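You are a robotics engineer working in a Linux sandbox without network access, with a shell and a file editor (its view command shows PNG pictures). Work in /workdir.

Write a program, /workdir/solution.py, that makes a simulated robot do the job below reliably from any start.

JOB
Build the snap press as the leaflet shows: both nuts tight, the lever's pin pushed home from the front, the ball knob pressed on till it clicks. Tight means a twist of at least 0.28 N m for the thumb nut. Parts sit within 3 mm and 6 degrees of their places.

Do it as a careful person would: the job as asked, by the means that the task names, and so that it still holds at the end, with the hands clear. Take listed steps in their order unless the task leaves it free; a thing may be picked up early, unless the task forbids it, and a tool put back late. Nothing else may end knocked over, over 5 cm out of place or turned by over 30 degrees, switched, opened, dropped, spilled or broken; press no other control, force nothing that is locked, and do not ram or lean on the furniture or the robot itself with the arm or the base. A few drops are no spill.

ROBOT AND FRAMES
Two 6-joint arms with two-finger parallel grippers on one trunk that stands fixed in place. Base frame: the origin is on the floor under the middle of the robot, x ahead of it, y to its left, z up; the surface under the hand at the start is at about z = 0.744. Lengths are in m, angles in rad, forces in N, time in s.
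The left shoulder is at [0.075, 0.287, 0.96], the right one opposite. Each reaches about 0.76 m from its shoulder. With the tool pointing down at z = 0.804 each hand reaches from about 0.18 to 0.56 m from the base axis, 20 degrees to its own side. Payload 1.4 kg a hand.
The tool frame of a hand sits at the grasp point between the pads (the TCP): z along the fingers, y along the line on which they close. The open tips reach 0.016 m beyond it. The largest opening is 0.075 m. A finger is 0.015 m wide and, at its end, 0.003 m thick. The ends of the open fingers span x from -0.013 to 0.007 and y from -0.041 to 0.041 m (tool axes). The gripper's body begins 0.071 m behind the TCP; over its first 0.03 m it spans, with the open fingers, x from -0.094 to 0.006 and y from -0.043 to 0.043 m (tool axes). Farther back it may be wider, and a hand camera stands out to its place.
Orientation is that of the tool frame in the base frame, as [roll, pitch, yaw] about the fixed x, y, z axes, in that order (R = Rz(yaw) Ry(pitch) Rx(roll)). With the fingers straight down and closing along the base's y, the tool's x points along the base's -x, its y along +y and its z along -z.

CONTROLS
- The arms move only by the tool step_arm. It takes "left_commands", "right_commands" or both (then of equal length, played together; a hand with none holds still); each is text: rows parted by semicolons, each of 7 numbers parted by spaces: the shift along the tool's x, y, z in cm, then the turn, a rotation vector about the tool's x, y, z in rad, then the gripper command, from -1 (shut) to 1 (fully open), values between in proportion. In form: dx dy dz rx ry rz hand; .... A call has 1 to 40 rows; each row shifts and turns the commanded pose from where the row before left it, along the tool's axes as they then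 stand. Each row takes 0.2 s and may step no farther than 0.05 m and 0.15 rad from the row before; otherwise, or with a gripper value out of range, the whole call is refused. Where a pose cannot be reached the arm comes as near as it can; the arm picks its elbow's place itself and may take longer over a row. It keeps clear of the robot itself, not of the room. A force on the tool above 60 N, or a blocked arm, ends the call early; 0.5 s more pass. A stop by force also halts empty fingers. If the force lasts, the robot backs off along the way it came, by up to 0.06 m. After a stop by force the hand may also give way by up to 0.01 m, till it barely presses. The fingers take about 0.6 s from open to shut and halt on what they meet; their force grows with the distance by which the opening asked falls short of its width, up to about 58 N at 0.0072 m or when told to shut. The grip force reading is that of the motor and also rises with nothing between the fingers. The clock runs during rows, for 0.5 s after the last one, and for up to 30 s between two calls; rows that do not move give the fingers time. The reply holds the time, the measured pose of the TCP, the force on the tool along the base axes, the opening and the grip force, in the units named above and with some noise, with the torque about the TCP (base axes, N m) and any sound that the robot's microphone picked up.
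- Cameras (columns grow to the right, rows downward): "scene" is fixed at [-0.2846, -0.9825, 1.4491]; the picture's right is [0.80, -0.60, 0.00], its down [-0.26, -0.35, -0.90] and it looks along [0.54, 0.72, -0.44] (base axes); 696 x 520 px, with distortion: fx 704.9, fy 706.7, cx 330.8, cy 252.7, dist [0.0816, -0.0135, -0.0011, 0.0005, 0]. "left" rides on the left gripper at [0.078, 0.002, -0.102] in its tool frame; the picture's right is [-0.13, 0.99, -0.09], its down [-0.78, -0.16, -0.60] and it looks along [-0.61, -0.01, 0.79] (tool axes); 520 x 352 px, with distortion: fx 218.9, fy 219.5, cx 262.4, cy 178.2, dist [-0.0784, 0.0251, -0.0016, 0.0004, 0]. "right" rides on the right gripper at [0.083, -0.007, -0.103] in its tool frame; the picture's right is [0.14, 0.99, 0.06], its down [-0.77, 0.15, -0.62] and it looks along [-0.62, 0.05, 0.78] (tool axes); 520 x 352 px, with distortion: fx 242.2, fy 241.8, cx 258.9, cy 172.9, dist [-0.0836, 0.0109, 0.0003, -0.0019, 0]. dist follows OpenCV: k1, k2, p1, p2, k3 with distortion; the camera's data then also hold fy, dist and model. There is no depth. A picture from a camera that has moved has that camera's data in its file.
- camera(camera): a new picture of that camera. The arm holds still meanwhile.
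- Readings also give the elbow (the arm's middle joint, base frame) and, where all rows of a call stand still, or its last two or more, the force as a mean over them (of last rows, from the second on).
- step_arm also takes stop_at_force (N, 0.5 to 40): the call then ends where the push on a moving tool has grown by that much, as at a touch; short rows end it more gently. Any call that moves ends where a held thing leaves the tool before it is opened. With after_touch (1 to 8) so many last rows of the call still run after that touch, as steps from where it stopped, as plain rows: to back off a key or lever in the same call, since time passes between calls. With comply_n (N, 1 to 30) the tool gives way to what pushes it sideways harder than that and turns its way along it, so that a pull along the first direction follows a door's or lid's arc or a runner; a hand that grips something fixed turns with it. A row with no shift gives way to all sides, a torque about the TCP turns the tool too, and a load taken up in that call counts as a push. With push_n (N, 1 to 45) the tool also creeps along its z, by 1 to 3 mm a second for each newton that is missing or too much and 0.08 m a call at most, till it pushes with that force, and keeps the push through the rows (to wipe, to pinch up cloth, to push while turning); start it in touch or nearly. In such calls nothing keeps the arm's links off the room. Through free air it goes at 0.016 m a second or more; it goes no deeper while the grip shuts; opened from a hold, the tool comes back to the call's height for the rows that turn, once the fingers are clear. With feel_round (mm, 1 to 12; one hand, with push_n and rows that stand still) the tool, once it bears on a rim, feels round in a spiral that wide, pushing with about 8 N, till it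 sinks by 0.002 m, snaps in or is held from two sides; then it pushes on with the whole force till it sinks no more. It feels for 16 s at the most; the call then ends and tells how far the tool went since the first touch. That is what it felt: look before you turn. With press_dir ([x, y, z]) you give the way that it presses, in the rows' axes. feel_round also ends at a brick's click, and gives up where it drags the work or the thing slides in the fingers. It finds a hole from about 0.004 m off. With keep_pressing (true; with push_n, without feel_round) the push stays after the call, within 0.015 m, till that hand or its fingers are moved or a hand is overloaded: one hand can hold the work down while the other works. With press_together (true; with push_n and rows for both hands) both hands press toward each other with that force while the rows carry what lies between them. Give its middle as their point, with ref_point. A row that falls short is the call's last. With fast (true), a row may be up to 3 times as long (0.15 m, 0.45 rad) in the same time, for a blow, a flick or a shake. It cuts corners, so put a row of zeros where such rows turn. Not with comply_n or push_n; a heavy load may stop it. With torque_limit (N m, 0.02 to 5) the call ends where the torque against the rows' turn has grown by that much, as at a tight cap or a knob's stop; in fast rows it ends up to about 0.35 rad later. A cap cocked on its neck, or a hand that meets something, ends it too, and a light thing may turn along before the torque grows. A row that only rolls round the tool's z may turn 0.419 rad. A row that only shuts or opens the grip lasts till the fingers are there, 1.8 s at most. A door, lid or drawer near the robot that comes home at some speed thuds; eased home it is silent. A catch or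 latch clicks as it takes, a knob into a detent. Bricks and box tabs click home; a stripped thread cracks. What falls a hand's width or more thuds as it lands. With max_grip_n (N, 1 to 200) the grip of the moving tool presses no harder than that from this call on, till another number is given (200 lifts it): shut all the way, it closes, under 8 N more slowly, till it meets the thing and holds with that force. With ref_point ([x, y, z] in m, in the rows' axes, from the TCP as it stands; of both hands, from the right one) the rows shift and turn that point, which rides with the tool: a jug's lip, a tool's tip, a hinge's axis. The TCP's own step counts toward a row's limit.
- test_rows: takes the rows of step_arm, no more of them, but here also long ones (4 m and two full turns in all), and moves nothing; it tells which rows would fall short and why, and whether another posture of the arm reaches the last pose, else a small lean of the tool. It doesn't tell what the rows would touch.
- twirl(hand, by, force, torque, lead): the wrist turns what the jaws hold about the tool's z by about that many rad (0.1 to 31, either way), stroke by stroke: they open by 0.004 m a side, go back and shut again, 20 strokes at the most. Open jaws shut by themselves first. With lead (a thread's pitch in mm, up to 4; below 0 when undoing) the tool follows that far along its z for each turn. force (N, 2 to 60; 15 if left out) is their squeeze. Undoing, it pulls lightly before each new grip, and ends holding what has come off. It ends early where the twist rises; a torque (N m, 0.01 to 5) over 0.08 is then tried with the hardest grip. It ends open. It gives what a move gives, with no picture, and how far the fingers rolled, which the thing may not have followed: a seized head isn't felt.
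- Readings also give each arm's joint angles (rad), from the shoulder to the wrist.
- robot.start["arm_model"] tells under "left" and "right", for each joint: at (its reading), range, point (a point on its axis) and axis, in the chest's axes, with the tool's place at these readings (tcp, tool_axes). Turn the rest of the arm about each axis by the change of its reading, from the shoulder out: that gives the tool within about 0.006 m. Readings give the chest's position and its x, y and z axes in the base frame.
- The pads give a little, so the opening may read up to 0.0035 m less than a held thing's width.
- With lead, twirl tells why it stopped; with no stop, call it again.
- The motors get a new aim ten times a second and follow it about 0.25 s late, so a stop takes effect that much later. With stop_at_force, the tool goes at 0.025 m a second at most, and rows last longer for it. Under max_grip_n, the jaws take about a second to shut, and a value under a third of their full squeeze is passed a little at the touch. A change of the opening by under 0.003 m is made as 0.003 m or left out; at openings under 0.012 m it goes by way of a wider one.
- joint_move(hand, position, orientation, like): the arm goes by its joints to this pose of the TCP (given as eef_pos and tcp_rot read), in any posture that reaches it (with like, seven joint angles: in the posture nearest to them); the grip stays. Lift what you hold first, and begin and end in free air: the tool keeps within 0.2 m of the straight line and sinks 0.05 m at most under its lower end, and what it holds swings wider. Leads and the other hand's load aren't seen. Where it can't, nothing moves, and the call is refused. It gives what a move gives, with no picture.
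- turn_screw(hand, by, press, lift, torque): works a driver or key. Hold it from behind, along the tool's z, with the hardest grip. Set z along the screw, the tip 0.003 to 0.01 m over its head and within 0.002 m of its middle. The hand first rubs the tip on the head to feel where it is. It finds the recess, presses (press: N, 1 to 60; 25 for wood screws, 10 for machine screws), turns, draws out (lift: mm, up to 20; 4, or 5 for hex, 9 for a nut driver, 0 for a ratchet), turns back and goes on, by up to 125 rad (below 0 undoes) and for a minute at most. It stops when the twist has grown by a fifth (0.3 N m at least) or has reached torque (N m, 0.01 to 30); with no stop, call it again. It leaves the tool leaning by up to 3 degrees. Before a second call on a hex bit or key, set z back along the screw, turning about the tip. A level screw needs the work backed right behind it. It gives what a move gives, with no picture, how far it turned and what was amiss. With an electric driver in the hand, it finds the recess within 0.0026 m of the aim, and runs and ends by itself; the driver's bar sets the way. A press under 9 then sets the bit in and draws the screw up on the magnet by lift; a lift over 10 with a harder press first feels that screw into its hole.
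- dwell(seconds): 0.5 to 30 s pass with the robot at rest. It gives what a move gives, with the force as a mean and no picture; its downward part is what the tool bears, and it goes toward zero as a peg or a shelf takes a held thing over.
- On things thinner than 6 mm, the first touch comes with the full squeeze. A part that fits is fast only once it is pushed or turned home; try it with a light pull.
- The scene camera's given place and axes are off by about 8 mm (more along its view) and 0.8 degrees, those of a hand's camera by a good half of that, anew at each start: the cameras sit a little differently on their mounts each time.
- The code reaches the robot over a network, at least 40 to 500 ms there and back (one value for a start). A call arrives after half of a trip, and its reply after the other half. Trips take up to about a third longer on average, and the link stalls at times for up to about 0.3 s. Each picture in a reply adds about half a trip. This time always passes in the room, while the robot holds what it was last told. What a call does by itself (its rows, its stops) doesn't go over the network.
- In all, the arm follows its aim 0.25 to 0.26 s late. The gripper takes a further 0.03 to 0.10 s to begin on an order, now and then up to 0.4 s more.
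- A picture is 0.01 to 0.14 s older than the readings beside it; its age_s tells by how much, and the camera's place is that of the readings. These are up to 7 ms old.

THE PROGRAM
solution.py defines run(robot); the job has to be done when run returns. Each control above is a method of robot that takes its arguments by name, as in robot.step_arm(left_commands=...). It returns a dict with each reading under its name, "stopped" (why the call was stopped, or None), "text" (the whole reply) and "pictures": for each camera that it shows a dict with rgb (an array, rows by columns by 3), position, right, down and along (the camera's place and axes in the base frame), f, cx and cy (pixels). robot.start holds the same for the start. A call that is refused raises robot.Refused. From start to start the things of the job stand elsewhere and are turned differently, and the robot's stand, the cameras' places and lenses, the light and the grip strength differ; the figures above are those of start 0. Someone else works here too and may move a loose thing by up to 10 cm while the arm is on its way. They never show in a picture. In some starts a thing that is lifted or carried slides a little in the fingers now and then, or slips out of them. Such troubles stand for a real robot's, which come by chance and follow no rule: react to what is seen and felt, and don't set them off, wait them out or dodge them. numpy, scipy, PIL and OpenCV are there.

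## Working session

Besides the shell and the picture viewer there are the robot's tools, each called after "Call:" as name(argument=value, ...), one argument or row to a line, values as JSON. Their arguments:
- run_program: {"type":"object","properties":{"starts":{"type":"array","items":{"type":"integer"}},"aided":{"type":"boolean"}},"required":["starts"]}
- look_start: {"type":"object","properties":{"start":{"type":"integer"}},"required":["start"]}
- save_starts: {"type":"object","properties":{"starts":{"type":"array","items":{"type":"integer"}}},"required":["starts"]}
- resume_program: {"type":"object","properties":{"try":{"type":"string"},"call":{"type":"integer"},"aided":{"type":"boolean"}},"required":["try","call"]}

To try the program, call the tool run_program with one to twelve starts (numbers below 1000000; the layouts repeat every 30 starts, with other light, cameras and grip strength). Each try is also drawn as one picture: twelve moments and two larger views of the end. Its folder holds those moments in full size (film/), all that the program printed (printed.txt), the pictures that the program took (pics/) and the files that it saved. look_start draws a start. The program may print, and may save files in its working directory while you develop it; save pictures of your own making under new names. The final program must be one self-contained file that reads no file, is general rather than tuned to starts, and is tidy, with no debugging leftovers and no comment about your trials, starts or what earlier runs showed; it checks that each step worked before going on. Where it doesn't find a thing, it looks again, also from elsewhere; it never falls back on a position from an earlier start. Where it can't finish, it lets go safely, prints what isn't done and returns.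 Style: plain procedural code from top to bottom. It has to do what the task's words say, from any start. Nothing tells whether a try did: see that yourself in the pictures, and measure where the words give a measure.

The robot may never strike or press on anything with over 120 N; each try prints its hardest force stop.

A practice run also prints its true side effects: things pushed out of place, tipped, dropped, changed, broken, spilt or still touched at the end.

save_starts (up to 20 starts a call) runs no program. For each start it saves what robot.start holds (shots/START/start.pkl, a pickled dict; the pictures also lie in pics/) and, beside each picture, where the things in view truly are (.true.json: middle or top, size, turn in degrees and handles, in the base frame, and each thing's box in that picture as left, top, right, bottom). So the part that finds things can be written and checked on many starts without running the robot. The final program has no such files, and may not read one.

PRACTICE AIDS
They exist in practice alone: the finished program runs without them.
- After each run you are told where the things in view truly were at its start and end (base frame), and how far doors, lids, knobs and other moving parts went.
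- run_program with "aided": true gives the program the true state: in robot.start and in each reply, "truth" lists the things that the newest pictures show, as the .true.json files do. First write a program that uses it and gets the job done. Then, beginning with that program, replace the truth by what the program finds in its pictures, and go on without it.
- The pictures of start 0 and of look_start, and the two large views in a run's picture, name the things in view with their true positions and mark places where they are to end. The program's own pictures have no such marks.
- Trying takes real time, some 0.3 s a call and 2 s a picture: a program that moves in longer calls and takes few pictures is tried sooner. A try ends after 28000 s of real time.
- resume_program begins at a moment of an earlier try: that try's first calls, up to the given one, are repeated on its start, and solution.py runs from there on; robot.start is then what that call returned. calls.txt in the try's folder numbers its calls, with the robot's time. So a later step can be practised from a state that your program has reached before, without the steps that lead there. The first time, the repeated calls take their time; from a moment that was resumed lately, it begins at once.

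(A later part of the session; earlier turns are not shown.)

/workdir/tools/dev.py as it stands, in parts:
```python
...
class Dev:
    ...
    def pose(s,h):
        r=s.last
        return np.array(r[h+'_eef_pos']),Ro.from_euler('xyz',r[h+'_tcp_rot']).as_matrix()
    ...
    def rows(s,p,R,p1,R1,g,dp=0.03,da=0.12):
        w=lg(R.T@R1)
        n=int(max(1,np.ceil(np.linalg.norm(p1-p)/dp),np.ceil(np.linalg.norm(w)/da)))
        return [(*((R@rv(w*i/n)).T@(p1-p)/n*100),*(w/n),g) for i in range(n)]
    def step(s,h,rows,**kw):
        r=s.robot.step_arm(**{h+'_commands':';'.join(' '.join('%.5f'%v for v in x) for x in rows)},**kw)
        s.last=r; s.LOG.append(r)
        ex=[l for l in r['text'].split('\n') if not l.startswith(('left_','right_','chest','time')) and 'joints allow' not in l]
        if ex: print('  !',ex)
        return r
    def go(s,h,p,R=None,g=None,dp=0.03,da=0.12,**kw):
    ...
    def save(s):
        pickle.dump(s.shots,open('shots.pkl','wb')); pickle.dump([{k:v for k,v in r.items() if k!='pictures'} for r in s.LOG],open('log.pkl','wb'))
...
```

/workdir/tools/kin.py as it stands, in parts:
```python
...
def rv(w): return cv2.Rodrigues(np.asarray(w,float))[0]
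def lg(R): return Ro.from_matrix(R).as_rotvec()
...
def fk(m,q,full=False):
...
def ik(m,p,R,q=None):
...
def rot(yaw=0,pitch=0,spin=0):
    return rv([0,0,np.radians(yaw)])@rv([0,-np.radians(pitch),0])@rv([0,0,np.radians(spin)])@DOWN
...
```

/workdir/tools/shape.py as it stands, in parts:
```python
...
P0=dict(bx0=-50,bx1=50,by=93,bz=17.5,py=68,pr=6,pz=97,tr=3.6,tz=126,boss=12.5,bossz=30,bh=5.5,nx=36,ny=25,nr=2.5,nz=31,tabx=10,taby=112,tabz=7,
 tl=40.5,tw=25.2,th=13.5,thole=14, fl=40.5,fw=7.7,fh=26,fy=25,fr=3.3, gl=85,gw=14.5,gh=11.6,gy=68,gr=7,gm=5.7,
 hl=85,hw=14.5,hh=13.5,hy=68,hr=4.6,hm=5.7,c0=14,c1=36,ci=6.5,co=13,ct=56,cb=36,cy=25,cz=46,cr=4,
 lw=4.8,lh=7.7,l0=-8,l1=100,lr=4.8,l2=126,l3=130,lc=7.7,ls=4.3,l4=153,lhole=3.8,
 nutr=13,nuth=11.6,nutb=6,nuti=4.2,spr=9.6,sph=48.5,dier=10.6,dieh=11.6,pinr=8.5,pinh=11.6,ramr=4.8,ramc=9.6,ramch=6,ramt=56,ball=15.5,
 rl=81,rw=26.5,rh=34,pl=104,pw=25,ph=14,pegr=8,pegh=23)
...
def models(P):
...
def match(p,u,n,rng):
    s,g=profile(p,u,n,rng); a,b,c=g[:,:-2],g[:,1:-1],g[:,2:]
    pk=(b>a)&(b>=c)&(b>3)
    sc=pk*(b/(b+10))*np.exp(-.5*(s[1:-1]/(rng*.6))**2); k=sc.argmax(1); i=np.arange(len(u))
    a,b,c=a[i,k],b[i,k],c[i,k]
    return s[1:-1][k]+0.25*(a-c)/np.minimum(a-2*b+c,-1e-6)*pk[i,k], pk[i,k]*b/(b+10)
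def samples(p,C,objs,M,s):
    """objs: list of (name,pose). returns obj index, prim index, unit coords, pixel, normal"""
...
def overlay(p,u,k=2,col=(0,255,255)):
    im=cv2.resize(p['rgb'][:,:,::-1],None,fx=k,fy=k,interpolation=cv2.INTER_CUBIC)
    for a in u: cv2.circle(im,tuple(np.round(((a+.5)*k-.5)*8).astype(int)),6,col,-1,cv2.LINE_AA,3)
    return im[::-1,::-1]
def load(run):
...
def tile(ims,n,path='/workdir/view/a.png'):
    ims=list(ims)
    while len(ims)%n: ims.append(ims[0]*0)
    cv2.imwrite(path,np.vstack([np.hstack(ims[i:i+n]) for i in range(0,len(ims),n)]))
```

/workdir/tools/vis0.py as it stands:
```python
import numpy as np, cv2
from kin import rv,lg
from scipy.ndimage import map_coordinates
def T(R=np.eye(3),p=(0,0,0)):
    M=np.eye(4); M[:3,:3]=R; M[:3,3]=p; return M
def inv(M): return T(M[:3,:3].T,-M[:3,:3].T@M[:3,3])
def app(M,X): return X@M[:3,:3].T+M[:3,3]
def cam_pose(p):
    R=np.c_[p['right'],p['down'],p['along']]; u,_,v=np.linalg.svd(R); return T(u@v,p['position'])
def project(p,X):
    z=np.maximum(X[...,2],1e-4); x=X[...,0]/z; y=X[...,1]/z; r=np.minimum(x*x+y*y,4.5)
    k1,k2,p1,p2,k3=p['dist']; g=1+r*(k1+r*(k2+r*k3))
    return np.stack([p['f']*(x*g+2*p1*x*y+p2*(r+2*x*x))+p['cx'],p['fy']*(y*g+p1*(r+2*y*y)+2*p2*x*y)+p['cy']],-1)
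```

View /workdir/view/a.png

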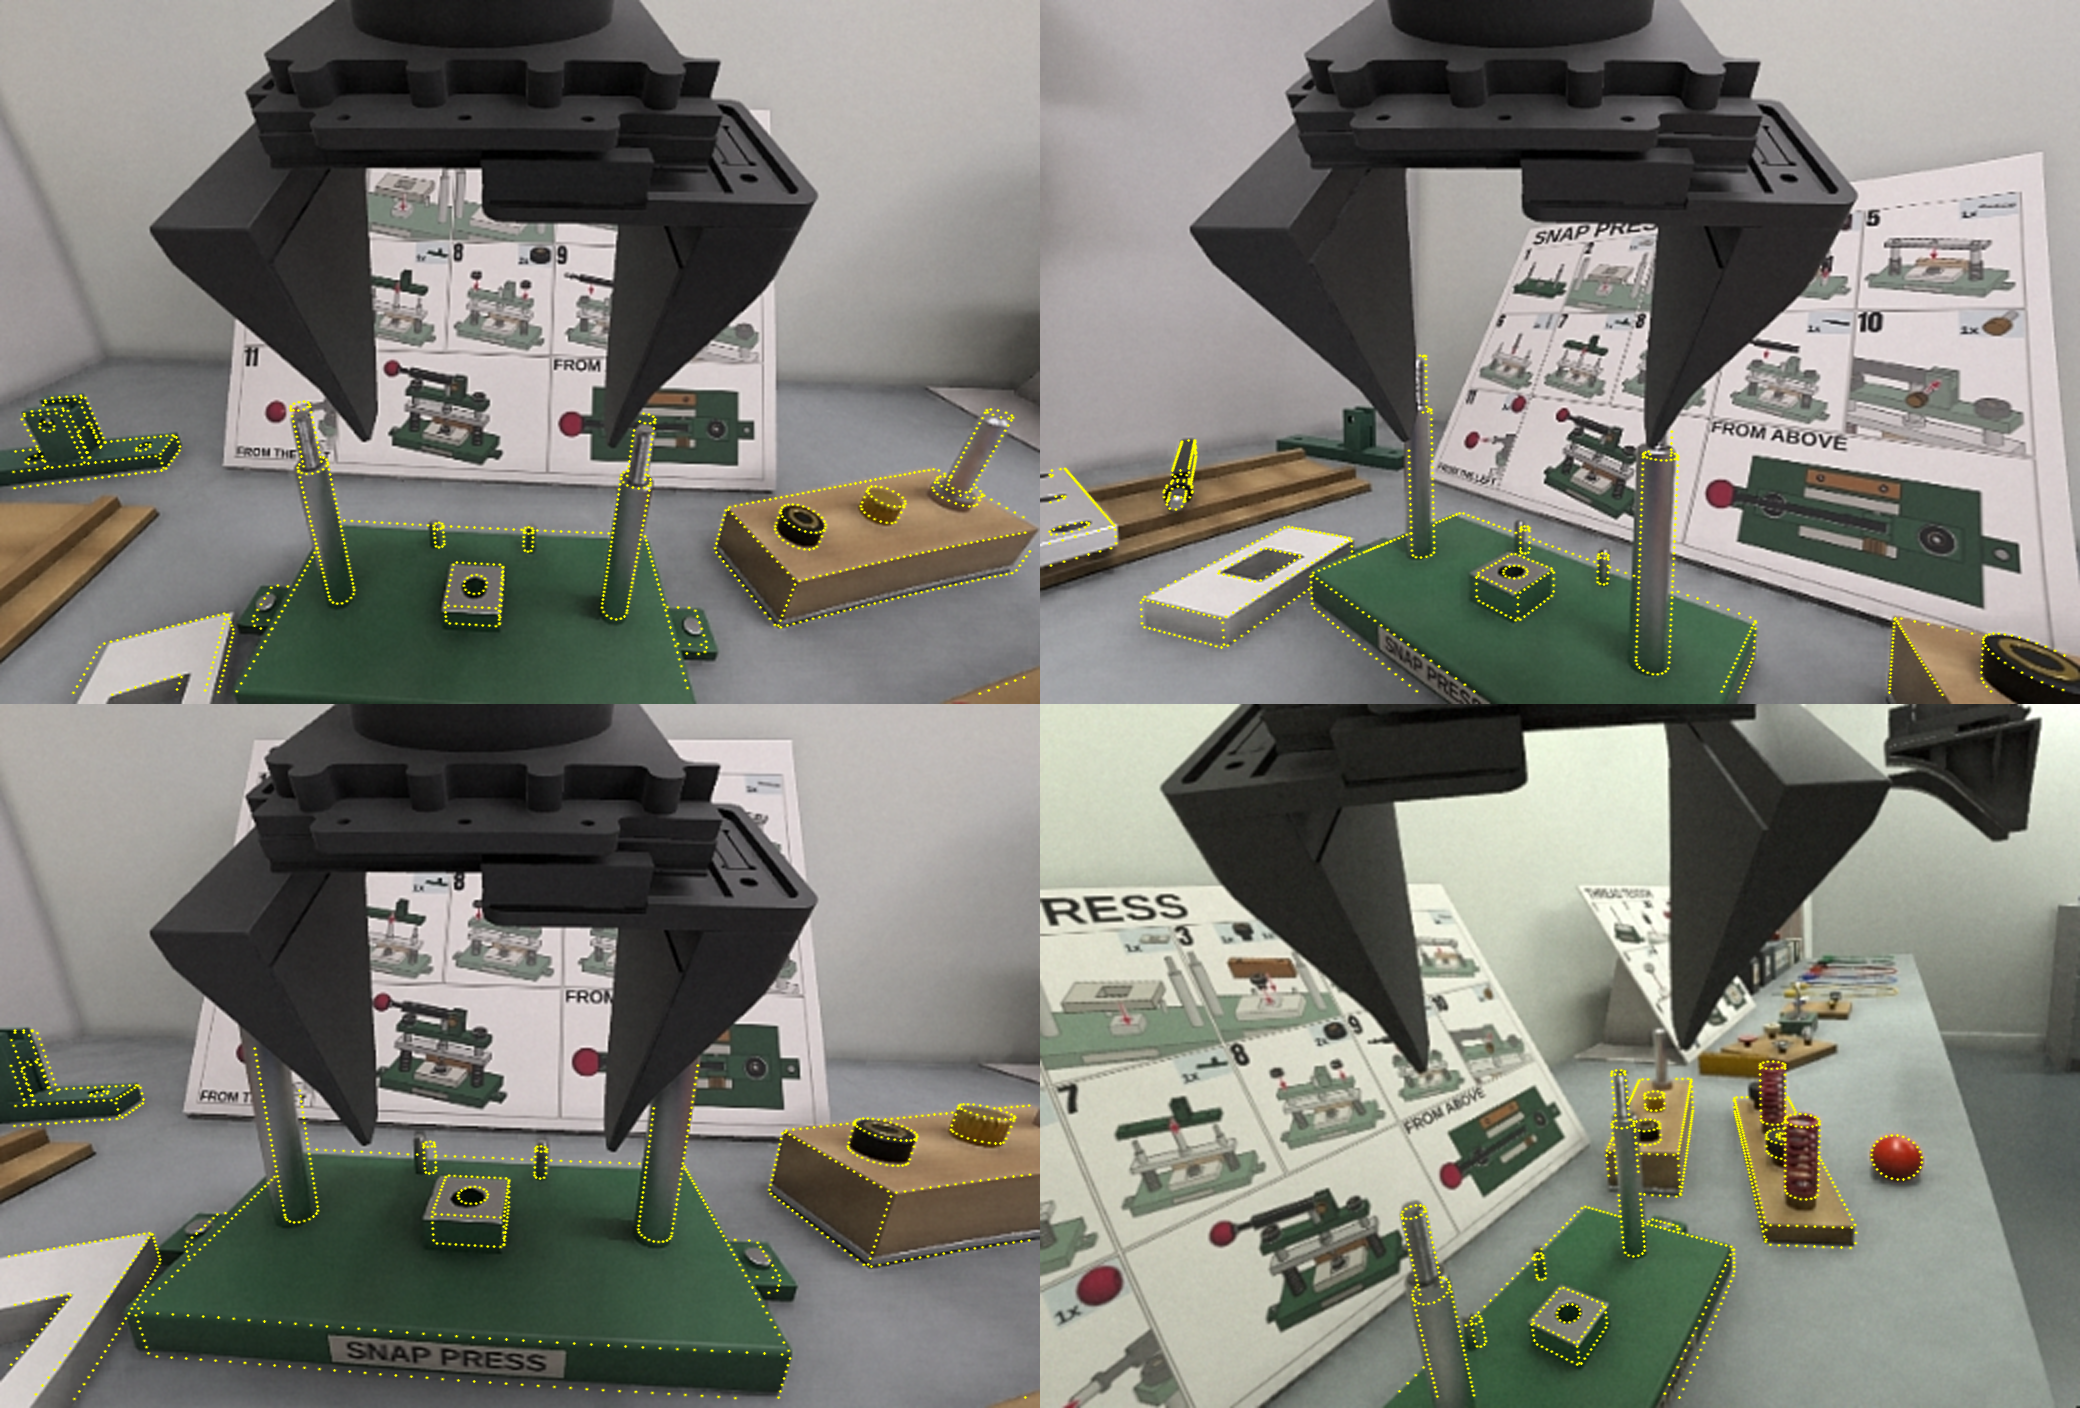

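```bash
cd /workdir; cat > tools/t3.py <<'E'
from shape import *
import scipy.sparse as sp
S=load(6); P=dict(P0); P.update(taby=115,tabx=13,tz=124,ramt=58); s=175.3/170
Cs,objs=pickle.load(open('view/fit6.pkl','rb')); O0=[o.copy() for n,o in objs]; C0=[c.copy() for c in Cs]
K=list(P); Pp=np.array([P[k] for k in K],float); nK=len(K); nO=len(objs); N=nK+6*nO+6*len(S)
def upd(M,x): return T(rv(x[3:])@M[:3,:3],M[:3,3]+x[:3])
def dif(M,M0): return np.r_[M[:3,3]-M0[:3,3],lg(M[:3,:3]@M0[:3,:3].T)]
for it,rng in enumerate([6,6,5,5,4,4,4,3,3,3,3,2,2,2,2,2,2,2]):
    M=models(P); dM=[models({**P,k:P[k]+0.01}) for k in K]
    dQ={n:np.array([[(m[n][j][1]-M[n][j][1])[:3]*100 for m in dM] for j in range(len(M[n]))]) for n in M}
    H=np.zeros((N,N)); g=np.zeros(N); E=[]
    for i,p in enumerate(S):
        oi,pi,U,u,n,X=samples(p,Cs[i],objs,M,s); d,w=match(p,u,n,rng); Ci=inv(Cs[i])
        G=np.stack([((project(p,app(Ci,X+1e-5*e))-u)*n).sum(1)/1e-5 for e in np.eye(3)],1)
        A=np.zeros((len(X),nK+6*nO+6))
        for o in set(oi):
            m=oi==o; nme,O=objs[o]
            A[m,:nK]=np.einsum('na,nkab,nb->nk',G[m]@O[:3,:3]*s,dQ[nme][pi[m]],np.c_[U[m],np.ones(m.sum())])
            A[m,nK+6*o:nK+6*o+6]=np.c_[G[m],np.cross(X[m]-O[:3,3],G[m])]
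            if nme in('return spring','ram'): w[m]*=0.1
        A[:,-6:]=-np.c_[G,np.cross(X-Cs[i][:3,3],G)]
        W=w/(1+(d/(rng/5))**2)/0.7**2; ix=np.r_[:nK+6*nO,nK+6*nO+6*i:nK+6*nO+6*i+6]
        H[np.ix_(ix,ix)]+=A.T@(A*W[:,None]); g[ix]+=A.T@(W*d); E+=list(np.abs(d[w>.3]))
    e=[np.array([P[k] for k in K])-Pp]; sg=[np.full(nK,2.)]
    for (nme,O),Oo in zip(objs,O0):
        e.append(dif(O,Oo)); sg.append([.01,.01,.0003,.0005,.0005,.1] if nme=='base' else [.01,.01,.01,.1,.1,.1] if nme=='press lever' else [.0003]*3+[.0005,.0005,.01] if nme in('die table','edge fence','guide bar','press head','pin rack','peg board','thumb nut','ball knob') else [.0005]*3+[.02,.02,.01])
    for C,Co in zip(Cs,C0): e.append(dif(C,Co)); sg.append([.01]*3+[.05]*3)
    e=np.concatenate(e); iv=1/np.concatenate(sg)**2
    x=np.linalg.solve(H+np.diag(iv),g-iv*e)
    for j,k in enumerate(K): P[k]+=x[j]
    objs=[(n,upd(O,x[nK+6*o:nK+6*o+6])) for o,(n,O) in enumerate(objs)]
    Cs=[upd(C,x[nK+6*nO+6*i:][:6]) for i,C in enumerate(Cs)]
print(np.percentile(E,[50,75,90]))
print({k:round(float(v),1) for k,v in P.items()})
for (n,O),Oo in zip(objs,O0): d=dif(O,Oo); print(n,np.round(d[:3]*1000,1),np.round(np.degrees(d[3:]),1))
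pickle.dump((Cs,objs,P),open('view/fit6b.pkl','wb')); M=models(P)
tile([overlay(S[i],samples(S[i],Cs[i],objs,M,s)[3],3)[450:,280:1300] for i in(6,7,34,39,40,10)],2)
E
time python3 tools/t3.py
```

```text
[0.1574 0.3523 0.6356]
{'bx0': -45.8, 'bx1': 49.1, 'by': 96.0, 'bz': 16.2, 'py': 67.7, 'pr': 6.7, 'pz': 98.9, 'tr': 3.6, 'tz': 122.7, 'boss': 13.4, 'bossz': 29.9, 'bh': 5.9, 'nx': 37.7, 'ny': 27.1, 'nr': 2.5, 'nz': 34.1, 'tabx': 11.4, 'taby': 117.8, 'tabz': 6.7, 'tl': 40.5, 'tw': 25.1, 'th': 13.3, 'thole': 14.0, 'fl': 40.1, 'fw': 7.5, 'fh': 25.8, 'fy': 26.8, 'fr': 3.2, 'gl': 84.9, 'gw': 14.4, 'gh': 11.2, 'gy': 67.6, 'gr': 7.2, 'gm': 6.2, 'hl': 84.9, 'hw': 14.5, 'hh': 13.0, 'hy': 67.6, 'hr': 4.2, 'hm': 6.1, 'c0': 12.9, 'c1': 35.6, 'ci': 11.1, 'co': 11.4, 'ct': 55.7, 'cb': 36.2, 'cy': 23.3, 'cz': 45.6, 'cr': 3.9, 'lw': 4.7, 'lh': 8.4, 'l0': -8.4, 'l1': 105.9, 'lr': 4.6, 'l2': 128.5, 'l3': 128.6, 'lc': 7.5, 'ls': 4.7, 'l4': 151.3, 'lhole': 4.2, 'nutr': 12.7, 'nuth': 12.2, 'nutb': 5.6, 'nuti': 4.1, 'spr': 9.8, 'sph': 47.3, 'dier': 10.4, 'dieh': 9.6, 'pinr': 8.4, 'pinh': 12.3, 'ramr': 5.7, 'ramc': 9.6, 'ramch': 7.4, 'ramt': 60.1, 'ball': 15.9, 'rl': 80.8, 'rw': 26.9, 'rh': 34.7, 'pl': 103.8, 'pw': 24.8, 'ph': 13.1, 'pegr': 8.0, 'pegh': 23.0}
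die table [-0.2 -0.4  0.1] [-0.  -0.   0.2]
edge fence [-0.1 -0.   0.1] [-0.   0.   0.5]
lower die [ 0.2 -0.4 -1. ] [-0.1 -1.2 -0. ]
return spring [0.2 0.1 0.2] [-0.4 -0.   0. ]
return spring [0.  0.4 0.2] [-0.2  0.1 -0. ]
guide bar [-0.1  0.3  0. ] [ 0.  -0.   0.2]
ram [ 0.  -0.2 -0.2] [-0.1  0.1  0. ]
press head [ 0.2  0.1 -0. ] [0.  0.  0.3]
pivot pin [-0.5  0.2 -0.8] [-0.3 -1.2  0. ]
thumb nut [ 0.1 -0.1  0.2] [0. 0. 0.]
thumb nut [-0.2  0.1  0.1] [0. 0. 0.]
ball knob [ 0.4 -0.  -0.1] [-0. -0. -0.]
pin rack [-0.5  0.3 -0.3] [-0.   0.   0.3]
peg board [ 0.4 -0.2 -0.1] [ 0.  -0.  -0.2]
press lever [-0.5 -0.6  0.1] [0.7 0.2 0. ]
base [-3.3  2.7  0.6] [-0.  -0.   0.1]
real	0m13.719s
user	0m26.425s
sys	0m0.160s
```

View /workdir/view/a.png

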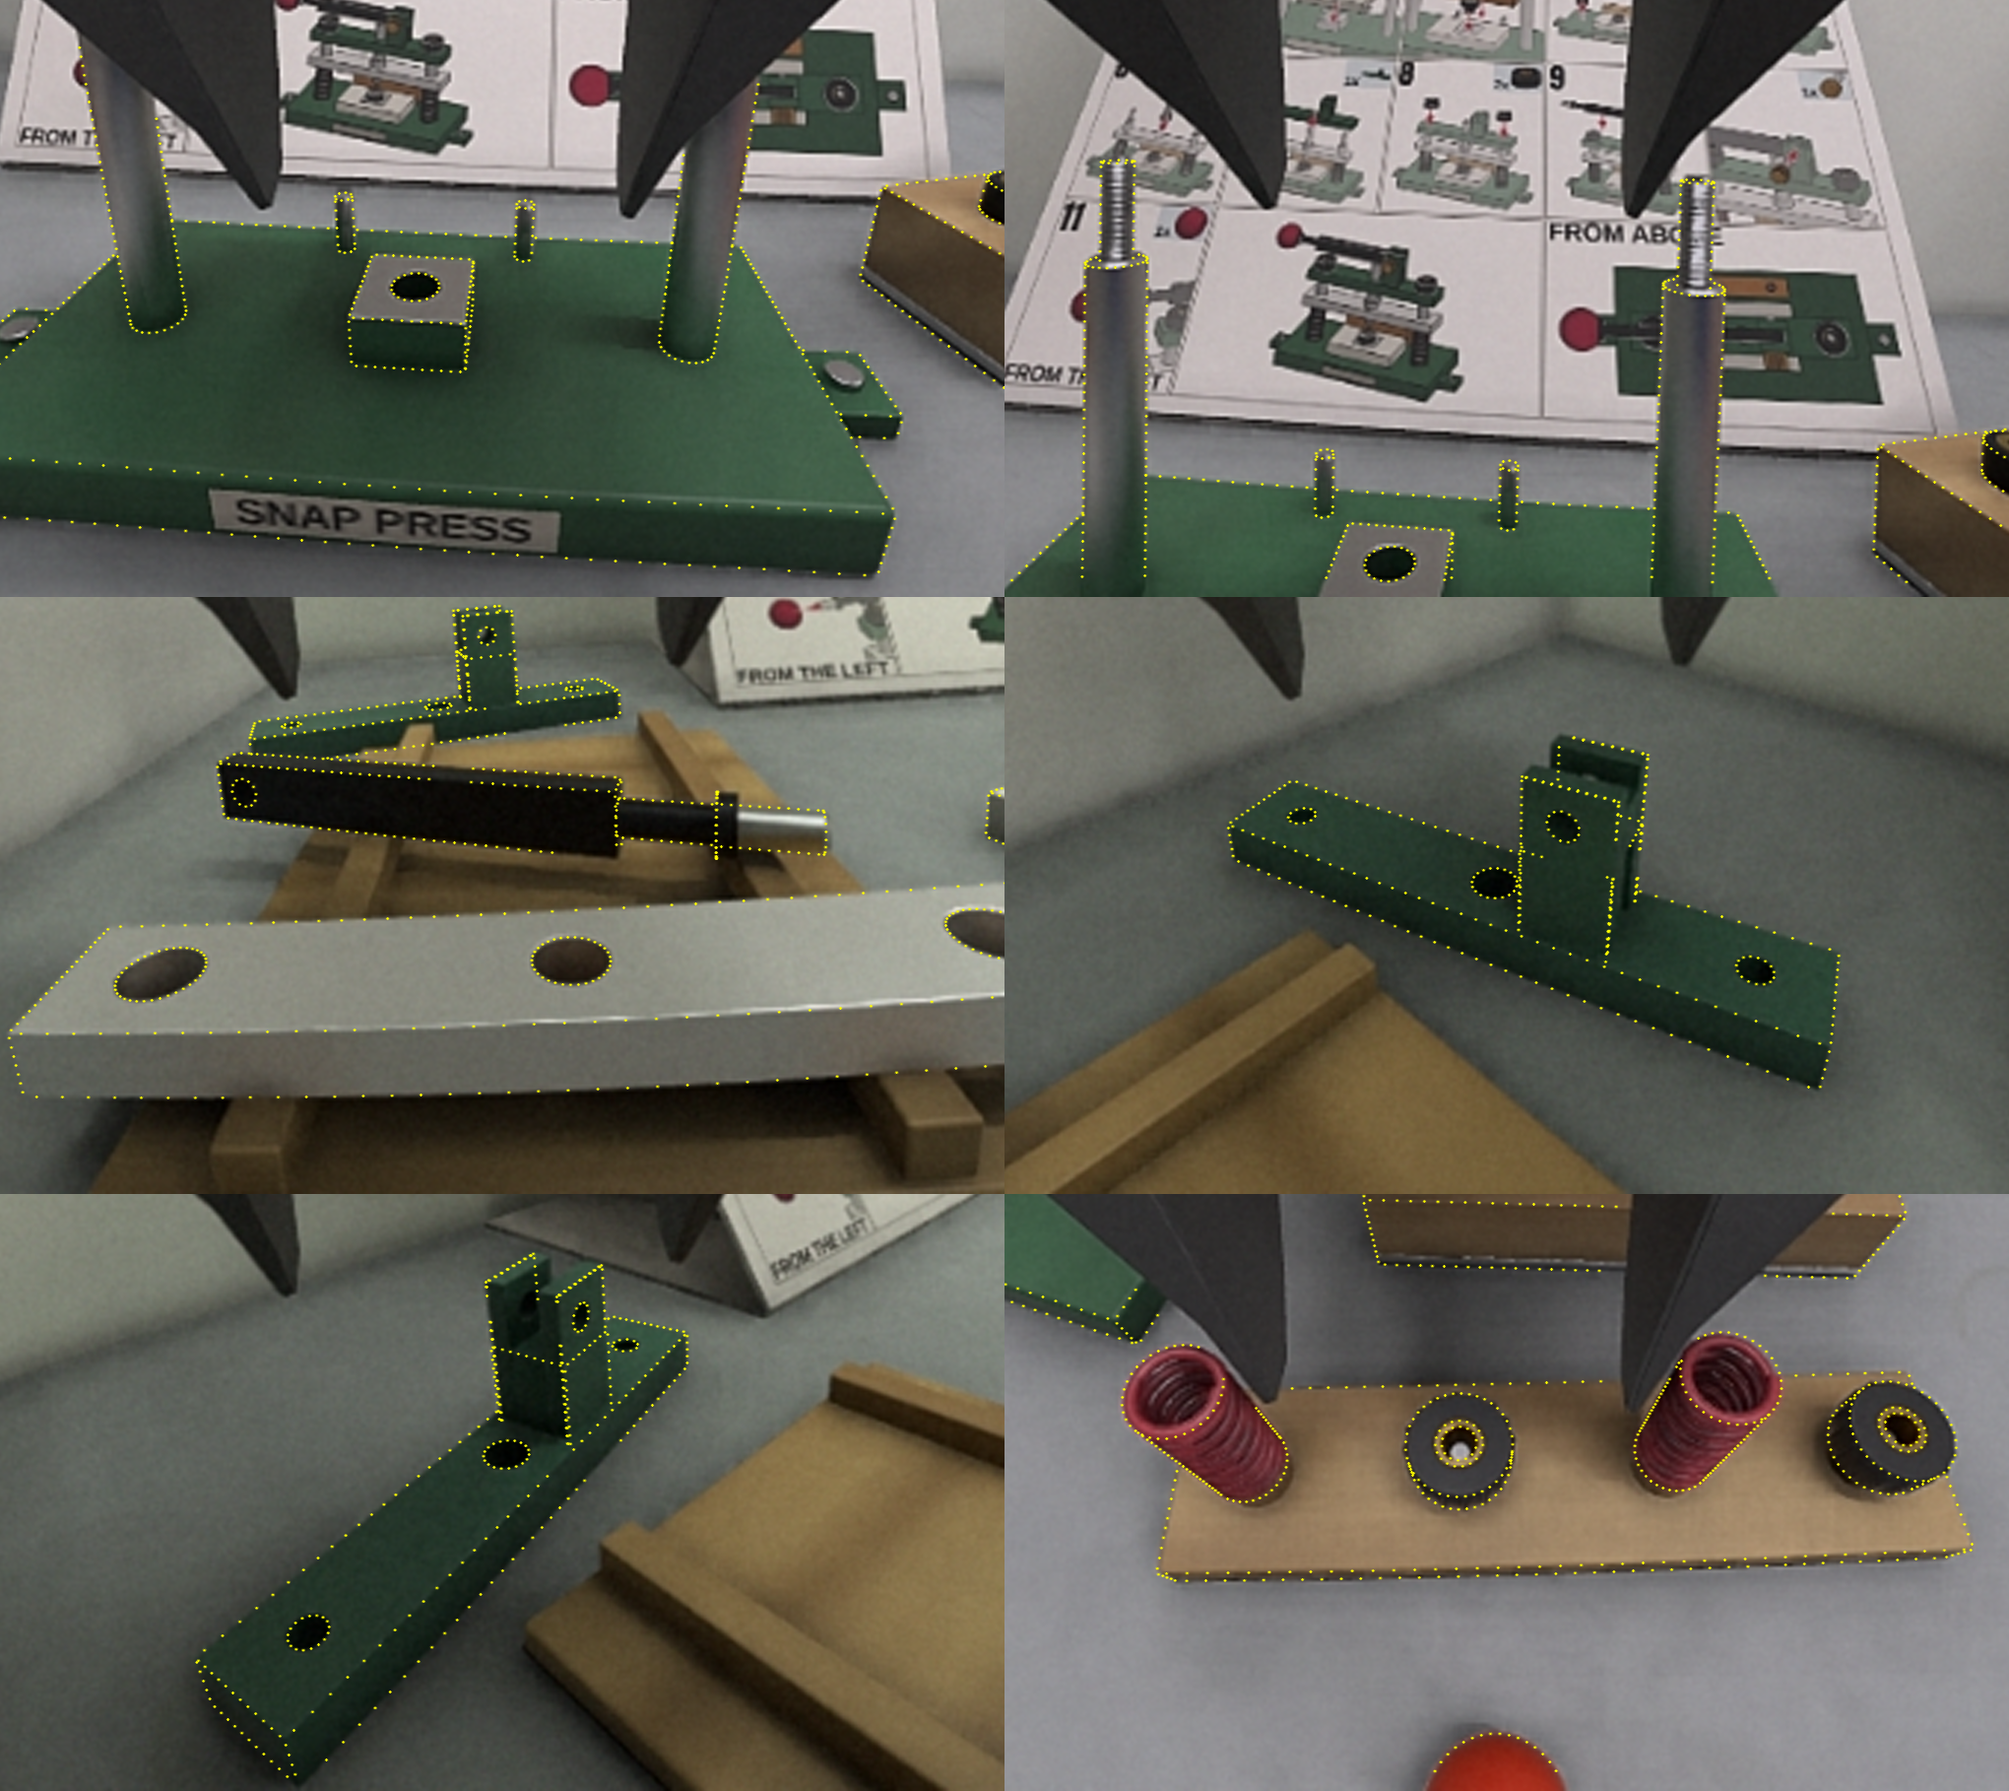

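```bash
cd /workdir; cat > tools/t3b.py <<'E'
src=open('/workdir/tools/t3.py').read()
src=src.replace("Cs,objs=pickle.load(open('view/fit6.pkl','rb'));","Cs,objs,P=pickle.load(open('view/fit6b.pkl','rb')); P={k:v*176/170 for k,v in P.items()}; s=175.3/176; P.update(ci=5.5,co=12,l2=132,l3=137,l4=158,cb=37,dieh=11);")
src=src.replace("[6,6,5,5,4,4,4,3,3,3,3,2,2,2,2,2,2,2]","[2,2,2,1.5,1.5,1.5,1.5,1.5,1.5]").replace("fit6b.pkl','wb'","fit6c.pkl','wb'")
exec(src)
E
python3 tools/t3b.py | head -2
cat > tools/t4.py <<'E'
from shape import *
from scipy.optimize import least_squares
S=load(6); Cs,objs,P=pickle.load(open('view/fit6c.pkl','rb')); st=pickle.load(open('shots/2/start.pkl','rb'))
def grav(m,q):
    p,R,ax,pt=fk(m,q,True)
    com=[(pt[1]+pt[2])/2,(pt[2]+pt[3])/2,pt[4],(pt[5]*2+p)/3]; ms=[1.2,0.85,0.45,1.0]; own=[1,2,3,5]
    return np.array([sum(np.cross(c-pt[j],[0,0,-9.81*k])@ax[j] for c,k,o in zip(com,ms,own) if o>=j) for j in range(6)])
for h in('right','left'):
    m=st['arm_model'][h]; I=[i for i,p in enumerate(S) if p['name']==h and i not in(18,19,20,37,38,39,40,15,16,17)]
    Q=[];Tr=[];X=[]
    for i in I:
        r=S[i]['state']; Tt=T(Ro.from_euler('xyz',r[h+'_tcp_rot']).as_matrix(),r[h+'_eef_pos']); q=np.array(r[h+'_joint angles'])[J]
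        Q.append(q); Tr.append(Tt); X.append(inv(Tt)@cam_pose(S[i]))
    print(h,'mount spread',np.std([x[:3,3] for x in X],0)*1000,'fk-read',np.std([fk(m,q)[0]-t[:3,3] for q,t in zip(Q,Tr)],0)*1000)
    G=[grav(m,q) for q in Q]
    for name,sg in(('offset',[.05]*6+[1e-6]*4+[.005]*3+[.01]*3+[1e-6]*6),('+sag',[.05]*6+[.01]*4+[.005]*3+[.01]*3+[1e-6]*6),('+wide mount',[.05]*6+[.01]*4+[.02]*3+[.1]*3+[1e-6]*6),('+base',[.05]*6+[.01]*4+[.02]*3+[.1]*3+[.01]*3+[.03]*3)):
        def res(x):
            o=[]
            for i,q,g in zip(I,Q,G):
                dq=x[:6].copy(); dq[1:5]+=x[6:10]*g[1:5]
                a=fk(m,q); b=fk(m,q+dq); C=T(rv(x[19:22]),x[16:19]+[0,0,.9]-rv(x[19:22])@[0,0,.9])@T(b[1],b[0])@inv(T(a[1],a[0]))@cam_pose(S[i])@T(rv(x[13:16]),x[10:13])
                o.append(np.r_[(app(C,np.array([0,0,.16]))-app(Cs[i],np.array([0,0,.16])))*1000,np.degrees(lg(C[:3,:3]@Cs[i][:3,:3].T))*3])
            return np.r_[np.concatenate(o),x/sg]
        r=least_squares(res,np.zeros(22),loss='soft_l1',x_scale=sg); e=r.fun[:-22].reshape(-1,6)
        print(name,np.round(np.sqrt((e**2).mean(0))/[1,1,1,3,3,3],2),'\n  off',np.degrees(r.x[:6]).round(2),'sag',r.x[6:10]*1000,'mount',(r.x[10:13]*1000).round(1),np.degrees(r.x[13:16]).round(1),'base',(r.x[16:19]*1000).round(1),np.degrees(r.x[19:]).round(2))
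    print(np.c_[I,e/[1,1,1,3,3,3]].round(1))
E
python3 tools/t4.py
```

```text
[0.1487 0.3392 0.6024]
{'bx0': -47.4, 'bx1': 50.9, 'by': 99.3, 'bz': 16.8, 'py': 70.1, 'pr': 6.9, 'pz': 102.3, 'tr': 3.7, 'tz': 126.9, 'boss': 13.9, 'bossz': 31.0, 'bh': 6.1, 'nx': 39.0, 'ny': 28.0, 'nr': 2.6, 'nz': 35.3, 'tabx': 11.8, 'taby': 121.9, 'tabz': 7.0, 'tl': 41.9, 'tw': 26.0, 'th': 13.8, 'thole': 14.5, 'fl': 41.5, 'fw': 7.8, 'fh': 26.7, 'fy': 27.8, 'fr': 3.3, 'gl': 88.0, 'gw': 14.9, 'gh': 11.6, 'gy': 70.1, 'gr': 7.4, 'gm': 6.5, 'hl': 87.9, 'hw': 15.0, 'hh': 13.5, 'hy': 70.1, 'hr': 4.3, 'hm': 6.3, 'c0': 13.2, 'c1': 36.9, 'ci': 5.4, 'co': 11.8, 'ct': 57.9, 'cb': 37.3, 'cy': 24.1, 'cz': 47.2, 'cr': 4.1, 'lw': 4.8, 'lh': 8.7, 'l0': -8.6, 'l1': 110.0, 'lr': 4.8, 'l2': 133.3, 'l3': 138.0, 'lc': 7.8, 'ls': 4.9, 'l4': 157.0, 'lhole': 4.3, 'nutr': 13.0, 'nuth': 12.7, 'nutb': 5.8, 'nuti': 4.3, 'spr': 10.1, 'sph': 48.7, 'dier': 10.8, 'dieh': 9.9, 'pinr': 8.7, 'pinh': 12.7, 'ramr': 5.9, 'ramc': 10.0, 'ramch': 7.8, 'ramt': 62.3, 'ball': 16.5, 'rl': 83.6, 'rw': 27.9, 'rh': 36.0, 'pl': 107.5, 'pw': 25.7, 'ph': 13.5, 'pegr': 8.3, 'pegh': 23.8}
right mount spread [0.2488 0.2371 0.1649] fk-read [0.2512 0.3    0.3546]
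offset [0.87 1.1  0.7  0.2  0.22 0.15] 
  off [-0.16  0.37  0.17 -0.14 -0.22  0.51] sag [ 0.  0.  0. -0.] mount [ 1.1  5.6 -1.7] [-0.6 -0.3 -0.2] base [-0. -0. -0.] [-0. -0. -0.]
+sag [0.47 0.96 0.63 0.12 0.12 0.16] 
  off [-0.09 -0.8  -0.2  -0.52  0.01  0.55] sag [ 0.9994  2.5089  8.5949 -1.0613] mount [ 1.2  3.5 -0.4] [-0.3 -0.2 -0.1] base [0. 0. 0.] [-0. -0.  0.]
+wide mount [0.47 0.96 0.62 0.13 0.12 0.16] 
  off [-0.1  -0.72 -0.23 -0.49 -0.03  0.16] sag [ 0.9337  2.5174  8.2072 -0.4941] mount [ 2.   3.7 -0.4] [-0.3 -0.4  0.1] base [0. 0. 0.] [-0. -0.  0.]
+base [0.51 1.01 0.33 0.07 0.08 0.12] 
  off [-0.11 -0.38  0.16 -0.63 -0.23  0.2 ] sag [ 1.1002  1.456   8.7426 -0.5133] mount [ 1.9  3.8 -0.3] [-0.  -0.5  0.2] base [ 0.4 -0.1 -1.9] [-0.02 -0.75  0.02]
[[ 0.  -1.1  2.1 -0.2  0.   0.   0.2]
 [ 1.  -0.1  0.7  0.4  0.   0.   0.1]
 [ 2.  -0.2  0.4  0.8 -0.1  0.   0. ]
 [ 3.   0.5 -0.7 -0.1 -0.   0.1 -0.1]
 [ 4.   0.2 -0.  -0.7  0.1  0.1 -0. ]
 [ 5.  -0.   0.4  0.1 -0.   0.1  0. ]
 [ 6.   1.1 -1.3 -0.3 -0.1  0.1 -0.1]
 [ 7.  -0.4  0.1  0.3 -0.1  0.1 -0. ]
 [ 8.  -0.  -0.7 -0.1  0.1  0.1 -0.1]
 [ 9.   0.2 -0.5 -0.1  0.1 -0.  -0.1]
 [10.  -0.  -1.   0.1  0.   0.  -0.1]
 [11.   0.2 -0.5 -0.  -0.  -0.1 -0.1]
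 [12.  -0.3  1.8 -0.1  0.1 -0.1  0.2]
 [13.  -0.7  1.4  0.2  0.  -0.1  0.1]
 [14.   0.7 -1.3 -0.  -0.  -0.  -0.1]
 [21.  -0.1  0.4 -0.3  0.  -0.2 -0.1]]
left mount spread [0.2439 0.351  0.2466] fk-read [0.2814 0.244  0.2952]
offset [3.64 2.42 2.87 0.22 0.19 0.13] 
  off [-0.42 -1.72  2.72 -4.01 -2.11 -1.41] sag [ 0.  0. -0.  0.] mount [ 1.8 -0.5  0.6] [-0.   0.2  0.1] base [-0.  0.  0.] [ 0. -0.  0.]
+sag [1.18 2.83 0.76 0.22 0.46 0.13] 
  off [-0.4  -5.76  4.24 -3.28 -2.09 -1.39] sag [ 6.1754 -5.8532 15.2965  2.5389] mount [ 1.3 -6.6  4.2] [-0.   0.2  0.1] base [-0.  0.  0.] [-0. -0.  0.]
+wide mount [1.12 2.85 0.78 0.22 0.45 0.13] 
  off [-0.41 -5.96  4.27 -3.22 -2.11 -0.41] sag [ 6.3675 -5.9724 16.672   3.1902] mount [ 3.6 -7.2  4.6] [-0.1 -0.4  0.9] base [-0.  0.  0.] [-0. -0.  0.]
+base [0.36 0.98 0.36 0.08 0.09 0.14] 
  off [ 0.17 -0.73 -0.13 -3.04 -2.23 -0.58] sag [1.4782 0.8129 7.8927 0.9176] mount [ 3.8 -2.3  3.6] [ 0.1 -0.5  1. ] base [-7.  -1.1 -0.7] [-0.06 -0.47  0.91]
[[22.   0.3 -1.2  0.3  0.1  0.1 -0.2]
 [23.  -0.9 -0.7  0.3  0.   0.1 -0.2]
 [24.   0.3  0.9 -0.2  0.1  0.2  0.1]
 [25.  -0.1  3.2  0.8  0.2 -0.   0.4]
 [26.  -0.3 -0.3  0.2  0.1 -0.  -0. ]
 [27.   0.  -0.   0.2  0.1 -0.1 -0. ]
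 [28.   0.2 -0.   0.1 -0.2 -0.  -0. ]
 [29.   0.3  0.8 -0.8  0.   0.1  0.1]
 [30.   0.  -0.3 -0.4  0.  -0.1  0. ]
 [31.   0.4 -0.1 -0.   0.1 -0.1 -0.1]
 [32.  -0.1 -0.1  0.   0.  -0.2  0.1]
 [33.  -0.8  0.4 -0.  -0.   0.1  0.1]
 [34.  -0.  -0.8 -0.3  0.   0.  -0.1]
 [35.  -0.   0.2 -0.2  0.1  0.  -0.1]
 [36.   0.3 -0.1 -0.2  0.  -0.   0.1]]
```

```bash
cd /workdir
cat > solution.py <<'E'
import sys; sys.path.insert(0,'/workdir/tools')
from dev import *
def run(robot):
    D=Dev(robot); h='right'; m=D.model[h]
    D.go('left',[0.3,0.4,1.0],rot())
    p,R=D.pose(h); p1=np.array([0.5,-0.03,0.9]); R1=rot(25,25)
    D.step(h,D.rows(p,R,p1,R1,1)); q,e=ik(m,p1,R1,D.q(h)); out=[]
    def to(q1,n=0):
        nonlocal q
        D.step(h,D.rows(*fk(m,q),*fk(m,q1),1)+[(0,0,0,0,0,0,1)]*n); q=q1
        out.append(np.r_[q,D.q(h),D.pose(h)[0],D.last[h+'_tcp_rot'],D.last[h+'_ft_force'],D.last[h+'_ft_torque'],D.last['time']])
    t=time.time()
    for sg,n in((1,14),(-1,24),(1,20)):
        for i in range(n): to(q+sg*0.002*np.array([1,-1,1,1,1,1]))
    for i in range(4): to(q,5)
    for i in range(12): to(q+0.0005*np.array([1,-1,1,1,1,1]))
    for sg in(-1,1,-1,1):
        to(q+sg*0.04*np.array([1,-1,1,1,1,1])); to(q,3)
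    print(time.time()-t)
    np.save('out.npy',out)
    print(robot.test_rows(right_commands='0 0 0 0 0 0 1')['text'])
    D.save()
E
```

```text
(no output)
```

Call:
run_program(
  starts=[2,5],
)

```text
start 2: the program ran to its end; ended at 105 s after 85 calls; force stops 0; side effects: none; picture: runs/007_start2/film.png
truly, at the start (base frame, m): die table middle [0.451, 0.172, 0.752], turned -159.0 degrees; edge fence middle [0.556, -0.412, 0.759], turned -179.0 degrees; lower die middle [0.55, -0.139, 0.78], turned -171.0 degrees; return spring middle [0.434, -0.124, 0.794], turned -70.0 degrees; return spring middle [0.472, -0.229, 0.794], turned -70.0 degrees; guide bar middle [0.388, 0.337, 0.769], turned -89.0 degrees; ram middle [0.583, -0.25, 0.799], turned -10.0 degrees; press head middle [0.614, 0.387, 0.774], turned -74.0 degrees; press lever middle [0.46, 0.355, 0.772], turned -89.0 degrees; pivot pin middle [0.567, -0.195, 0.775], turned -4.0 degrees; thumb nut middle [0.453, -0.176, 0.776], turned 80.0 degrees; thumb nut middle [0.491, -0.281, 0.776], turned 68.0 degrees; ball knob middle [0.381, -0.209, 0.761], turned -163.0 degrees; peg board middle [0.462, -0.202, 0.76], turned -70.0 degrees; pin rack middle [0.567, -0.195, 0.763], turned -74.0 degrees; parts board middle [0.468, 0.339, 0.754], turned -89.0 degrees
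truly, at the end (base frame, m): die table middle [0.451, 0.172, 0.752], turned -159.0 degrees; edge fence middle [0.556, -0.412, 0.759], turned -179.0 degrees; lower die middle [0.55, -0.139, 0.78], turned -171.0 degrees; return spring middle [0.434, -0.124, 0.794], turned -70.0 degrees; return spring middle [0.472, -0.229, 0.794], turned -70.0 degrees; guide bar middle [0.388, 0.337, 0.769], turned -89.0 degrees; ram middle [0.583, -0.25, 0.799], turned -10.0 degrees; press head middle [0.614, 0.387, 0.774], turned -74.0 degrees; press lever middle [0.46, 0.355, 0.772], turned -89.0 degrees; pivot pin middle [0.567, -0.195, 0.775], turned -4.0 degrees; thumb nut middle [0.453, -0.176, 0.776], turned 80.0 degrees; thumb nut middle [0.491, -0.281, 0.776], turned 68.0 degrees; ball knob middle [0.381, -0.209, 0.761], turned -163.0 degrees; peg board middle [0.462, -0.202, 0.76], turned -70.0 degrees; pin rack middle [0.567, -0.195, 0.763], turned -74.0 degrees; leaflet middle [0.72, 0.04, 0.878], turned -90.0 degrees
left [0.3 0.4 1. ] err [-3.7 -0.3 -1.5] [0.49 0.4  0.32] F [-2.4, -0.9, -0.7] w 0.075 3.0
50.86893153190613
every row is in reach

start 5: the program ran to its end; ended at 97 s after 85 calls; force stops 0; side effects: none; picture: runs/007_start5/film.png
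truly, at the start (base frame, m): die table middle [0.73, 0.428, 0.744], turned 178.0 degrees; edge fence middle [0.337, -0.399, 0.75], turned 130.0 degrees; lower die middle [0.516, -0.176, 0.77], turned 54.0 degrees; return spring middle [0.434, -0.167, 0.784], turned -95.0 degrees; return spring middle [0.424, -0.274, 0.784], turned -95.0 degrees; guide bar middle [0.395, 0.351, 0.76], turned 92.0 degrees; ram middle [0.521, -0.287, 0.789], turned -22.0 degrees; press head middle [0.429, 0.157, 0.765], turned -151.0 degrees; press lever middle [0.478, 0.368, 0.762], turned -92.0 degrees; pivot pin middle [0.519, -0.231, 0.765], turned 46.0 degrees; thumb nut middle [0.429, -0.221, 0.766], turned -55.0 degrees; thumb nut middle [0.419, -0.328, 0.766], turned -78.0 degrees; ball knob middle [0.338, -0.164, 0.752], turned -51.0 degrees; tension disc middle [0.382, -0.505, 0.764], turned -39.0 degrees; felt washer middle [0.42, -0.457, 0.764], turned -39.0 degrees; cone spring middle [0.427, -0.541, 0.77], turned -39.0 degrees
truly, at the end (base frame, m): die table middle [0.73, 0.428, 0.744], turned 178.0 degrees; edge fence middle [0.337, -0.399, 0.75], turned 130.0 degrees; lower die middle [0.516, -0.176, 0.77], turned 54.0 degrees; return spring middle [0.434, -0.167, 0.784], turned -95.0 degrees; return spring middle [0.424, -0.274, 0.784], turned -95.0 degrees; guide bar middle [0.395, 0.351, 0.76], turned 92.0 degrees; ram middle [0.521, -0.287, 0.789], turned -22.0 degrees; press head middle [0.429, 0.157, 0.765], turned -151.0 degrees; press lever middle [0.478, 0.368, 0.762], turned -92.0 degrees; pivot pin middle [0.519, -0.231, 0.765], turned 46.0 degrees; thumb nut middle [0.429, -0.221, 0.766], turned -55.0 degrees; thumb nut middle [0.419, -0.328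, 0.766], turned -78.0 degrees; ball knob middle [0.338, -0.164, 0.752], turned -51.0 degrees; leaflet middle [0.696, 0.034, 0.874], turned -93.0 degrees; pin rack middle [0.519, -0.231, 0.754], turned -87.0 degrees; peg board middle [0.427, -0.248, 0.751], turned -95.0 degrees
left [0.3 0.4 1. ] err [-2.3 -1.  -1.5] [0.38 0.29 0.2 ] F [-0.4, 0.3, 0.8] w 0.075 2.9
46.96644568443298
every row is in reach
```

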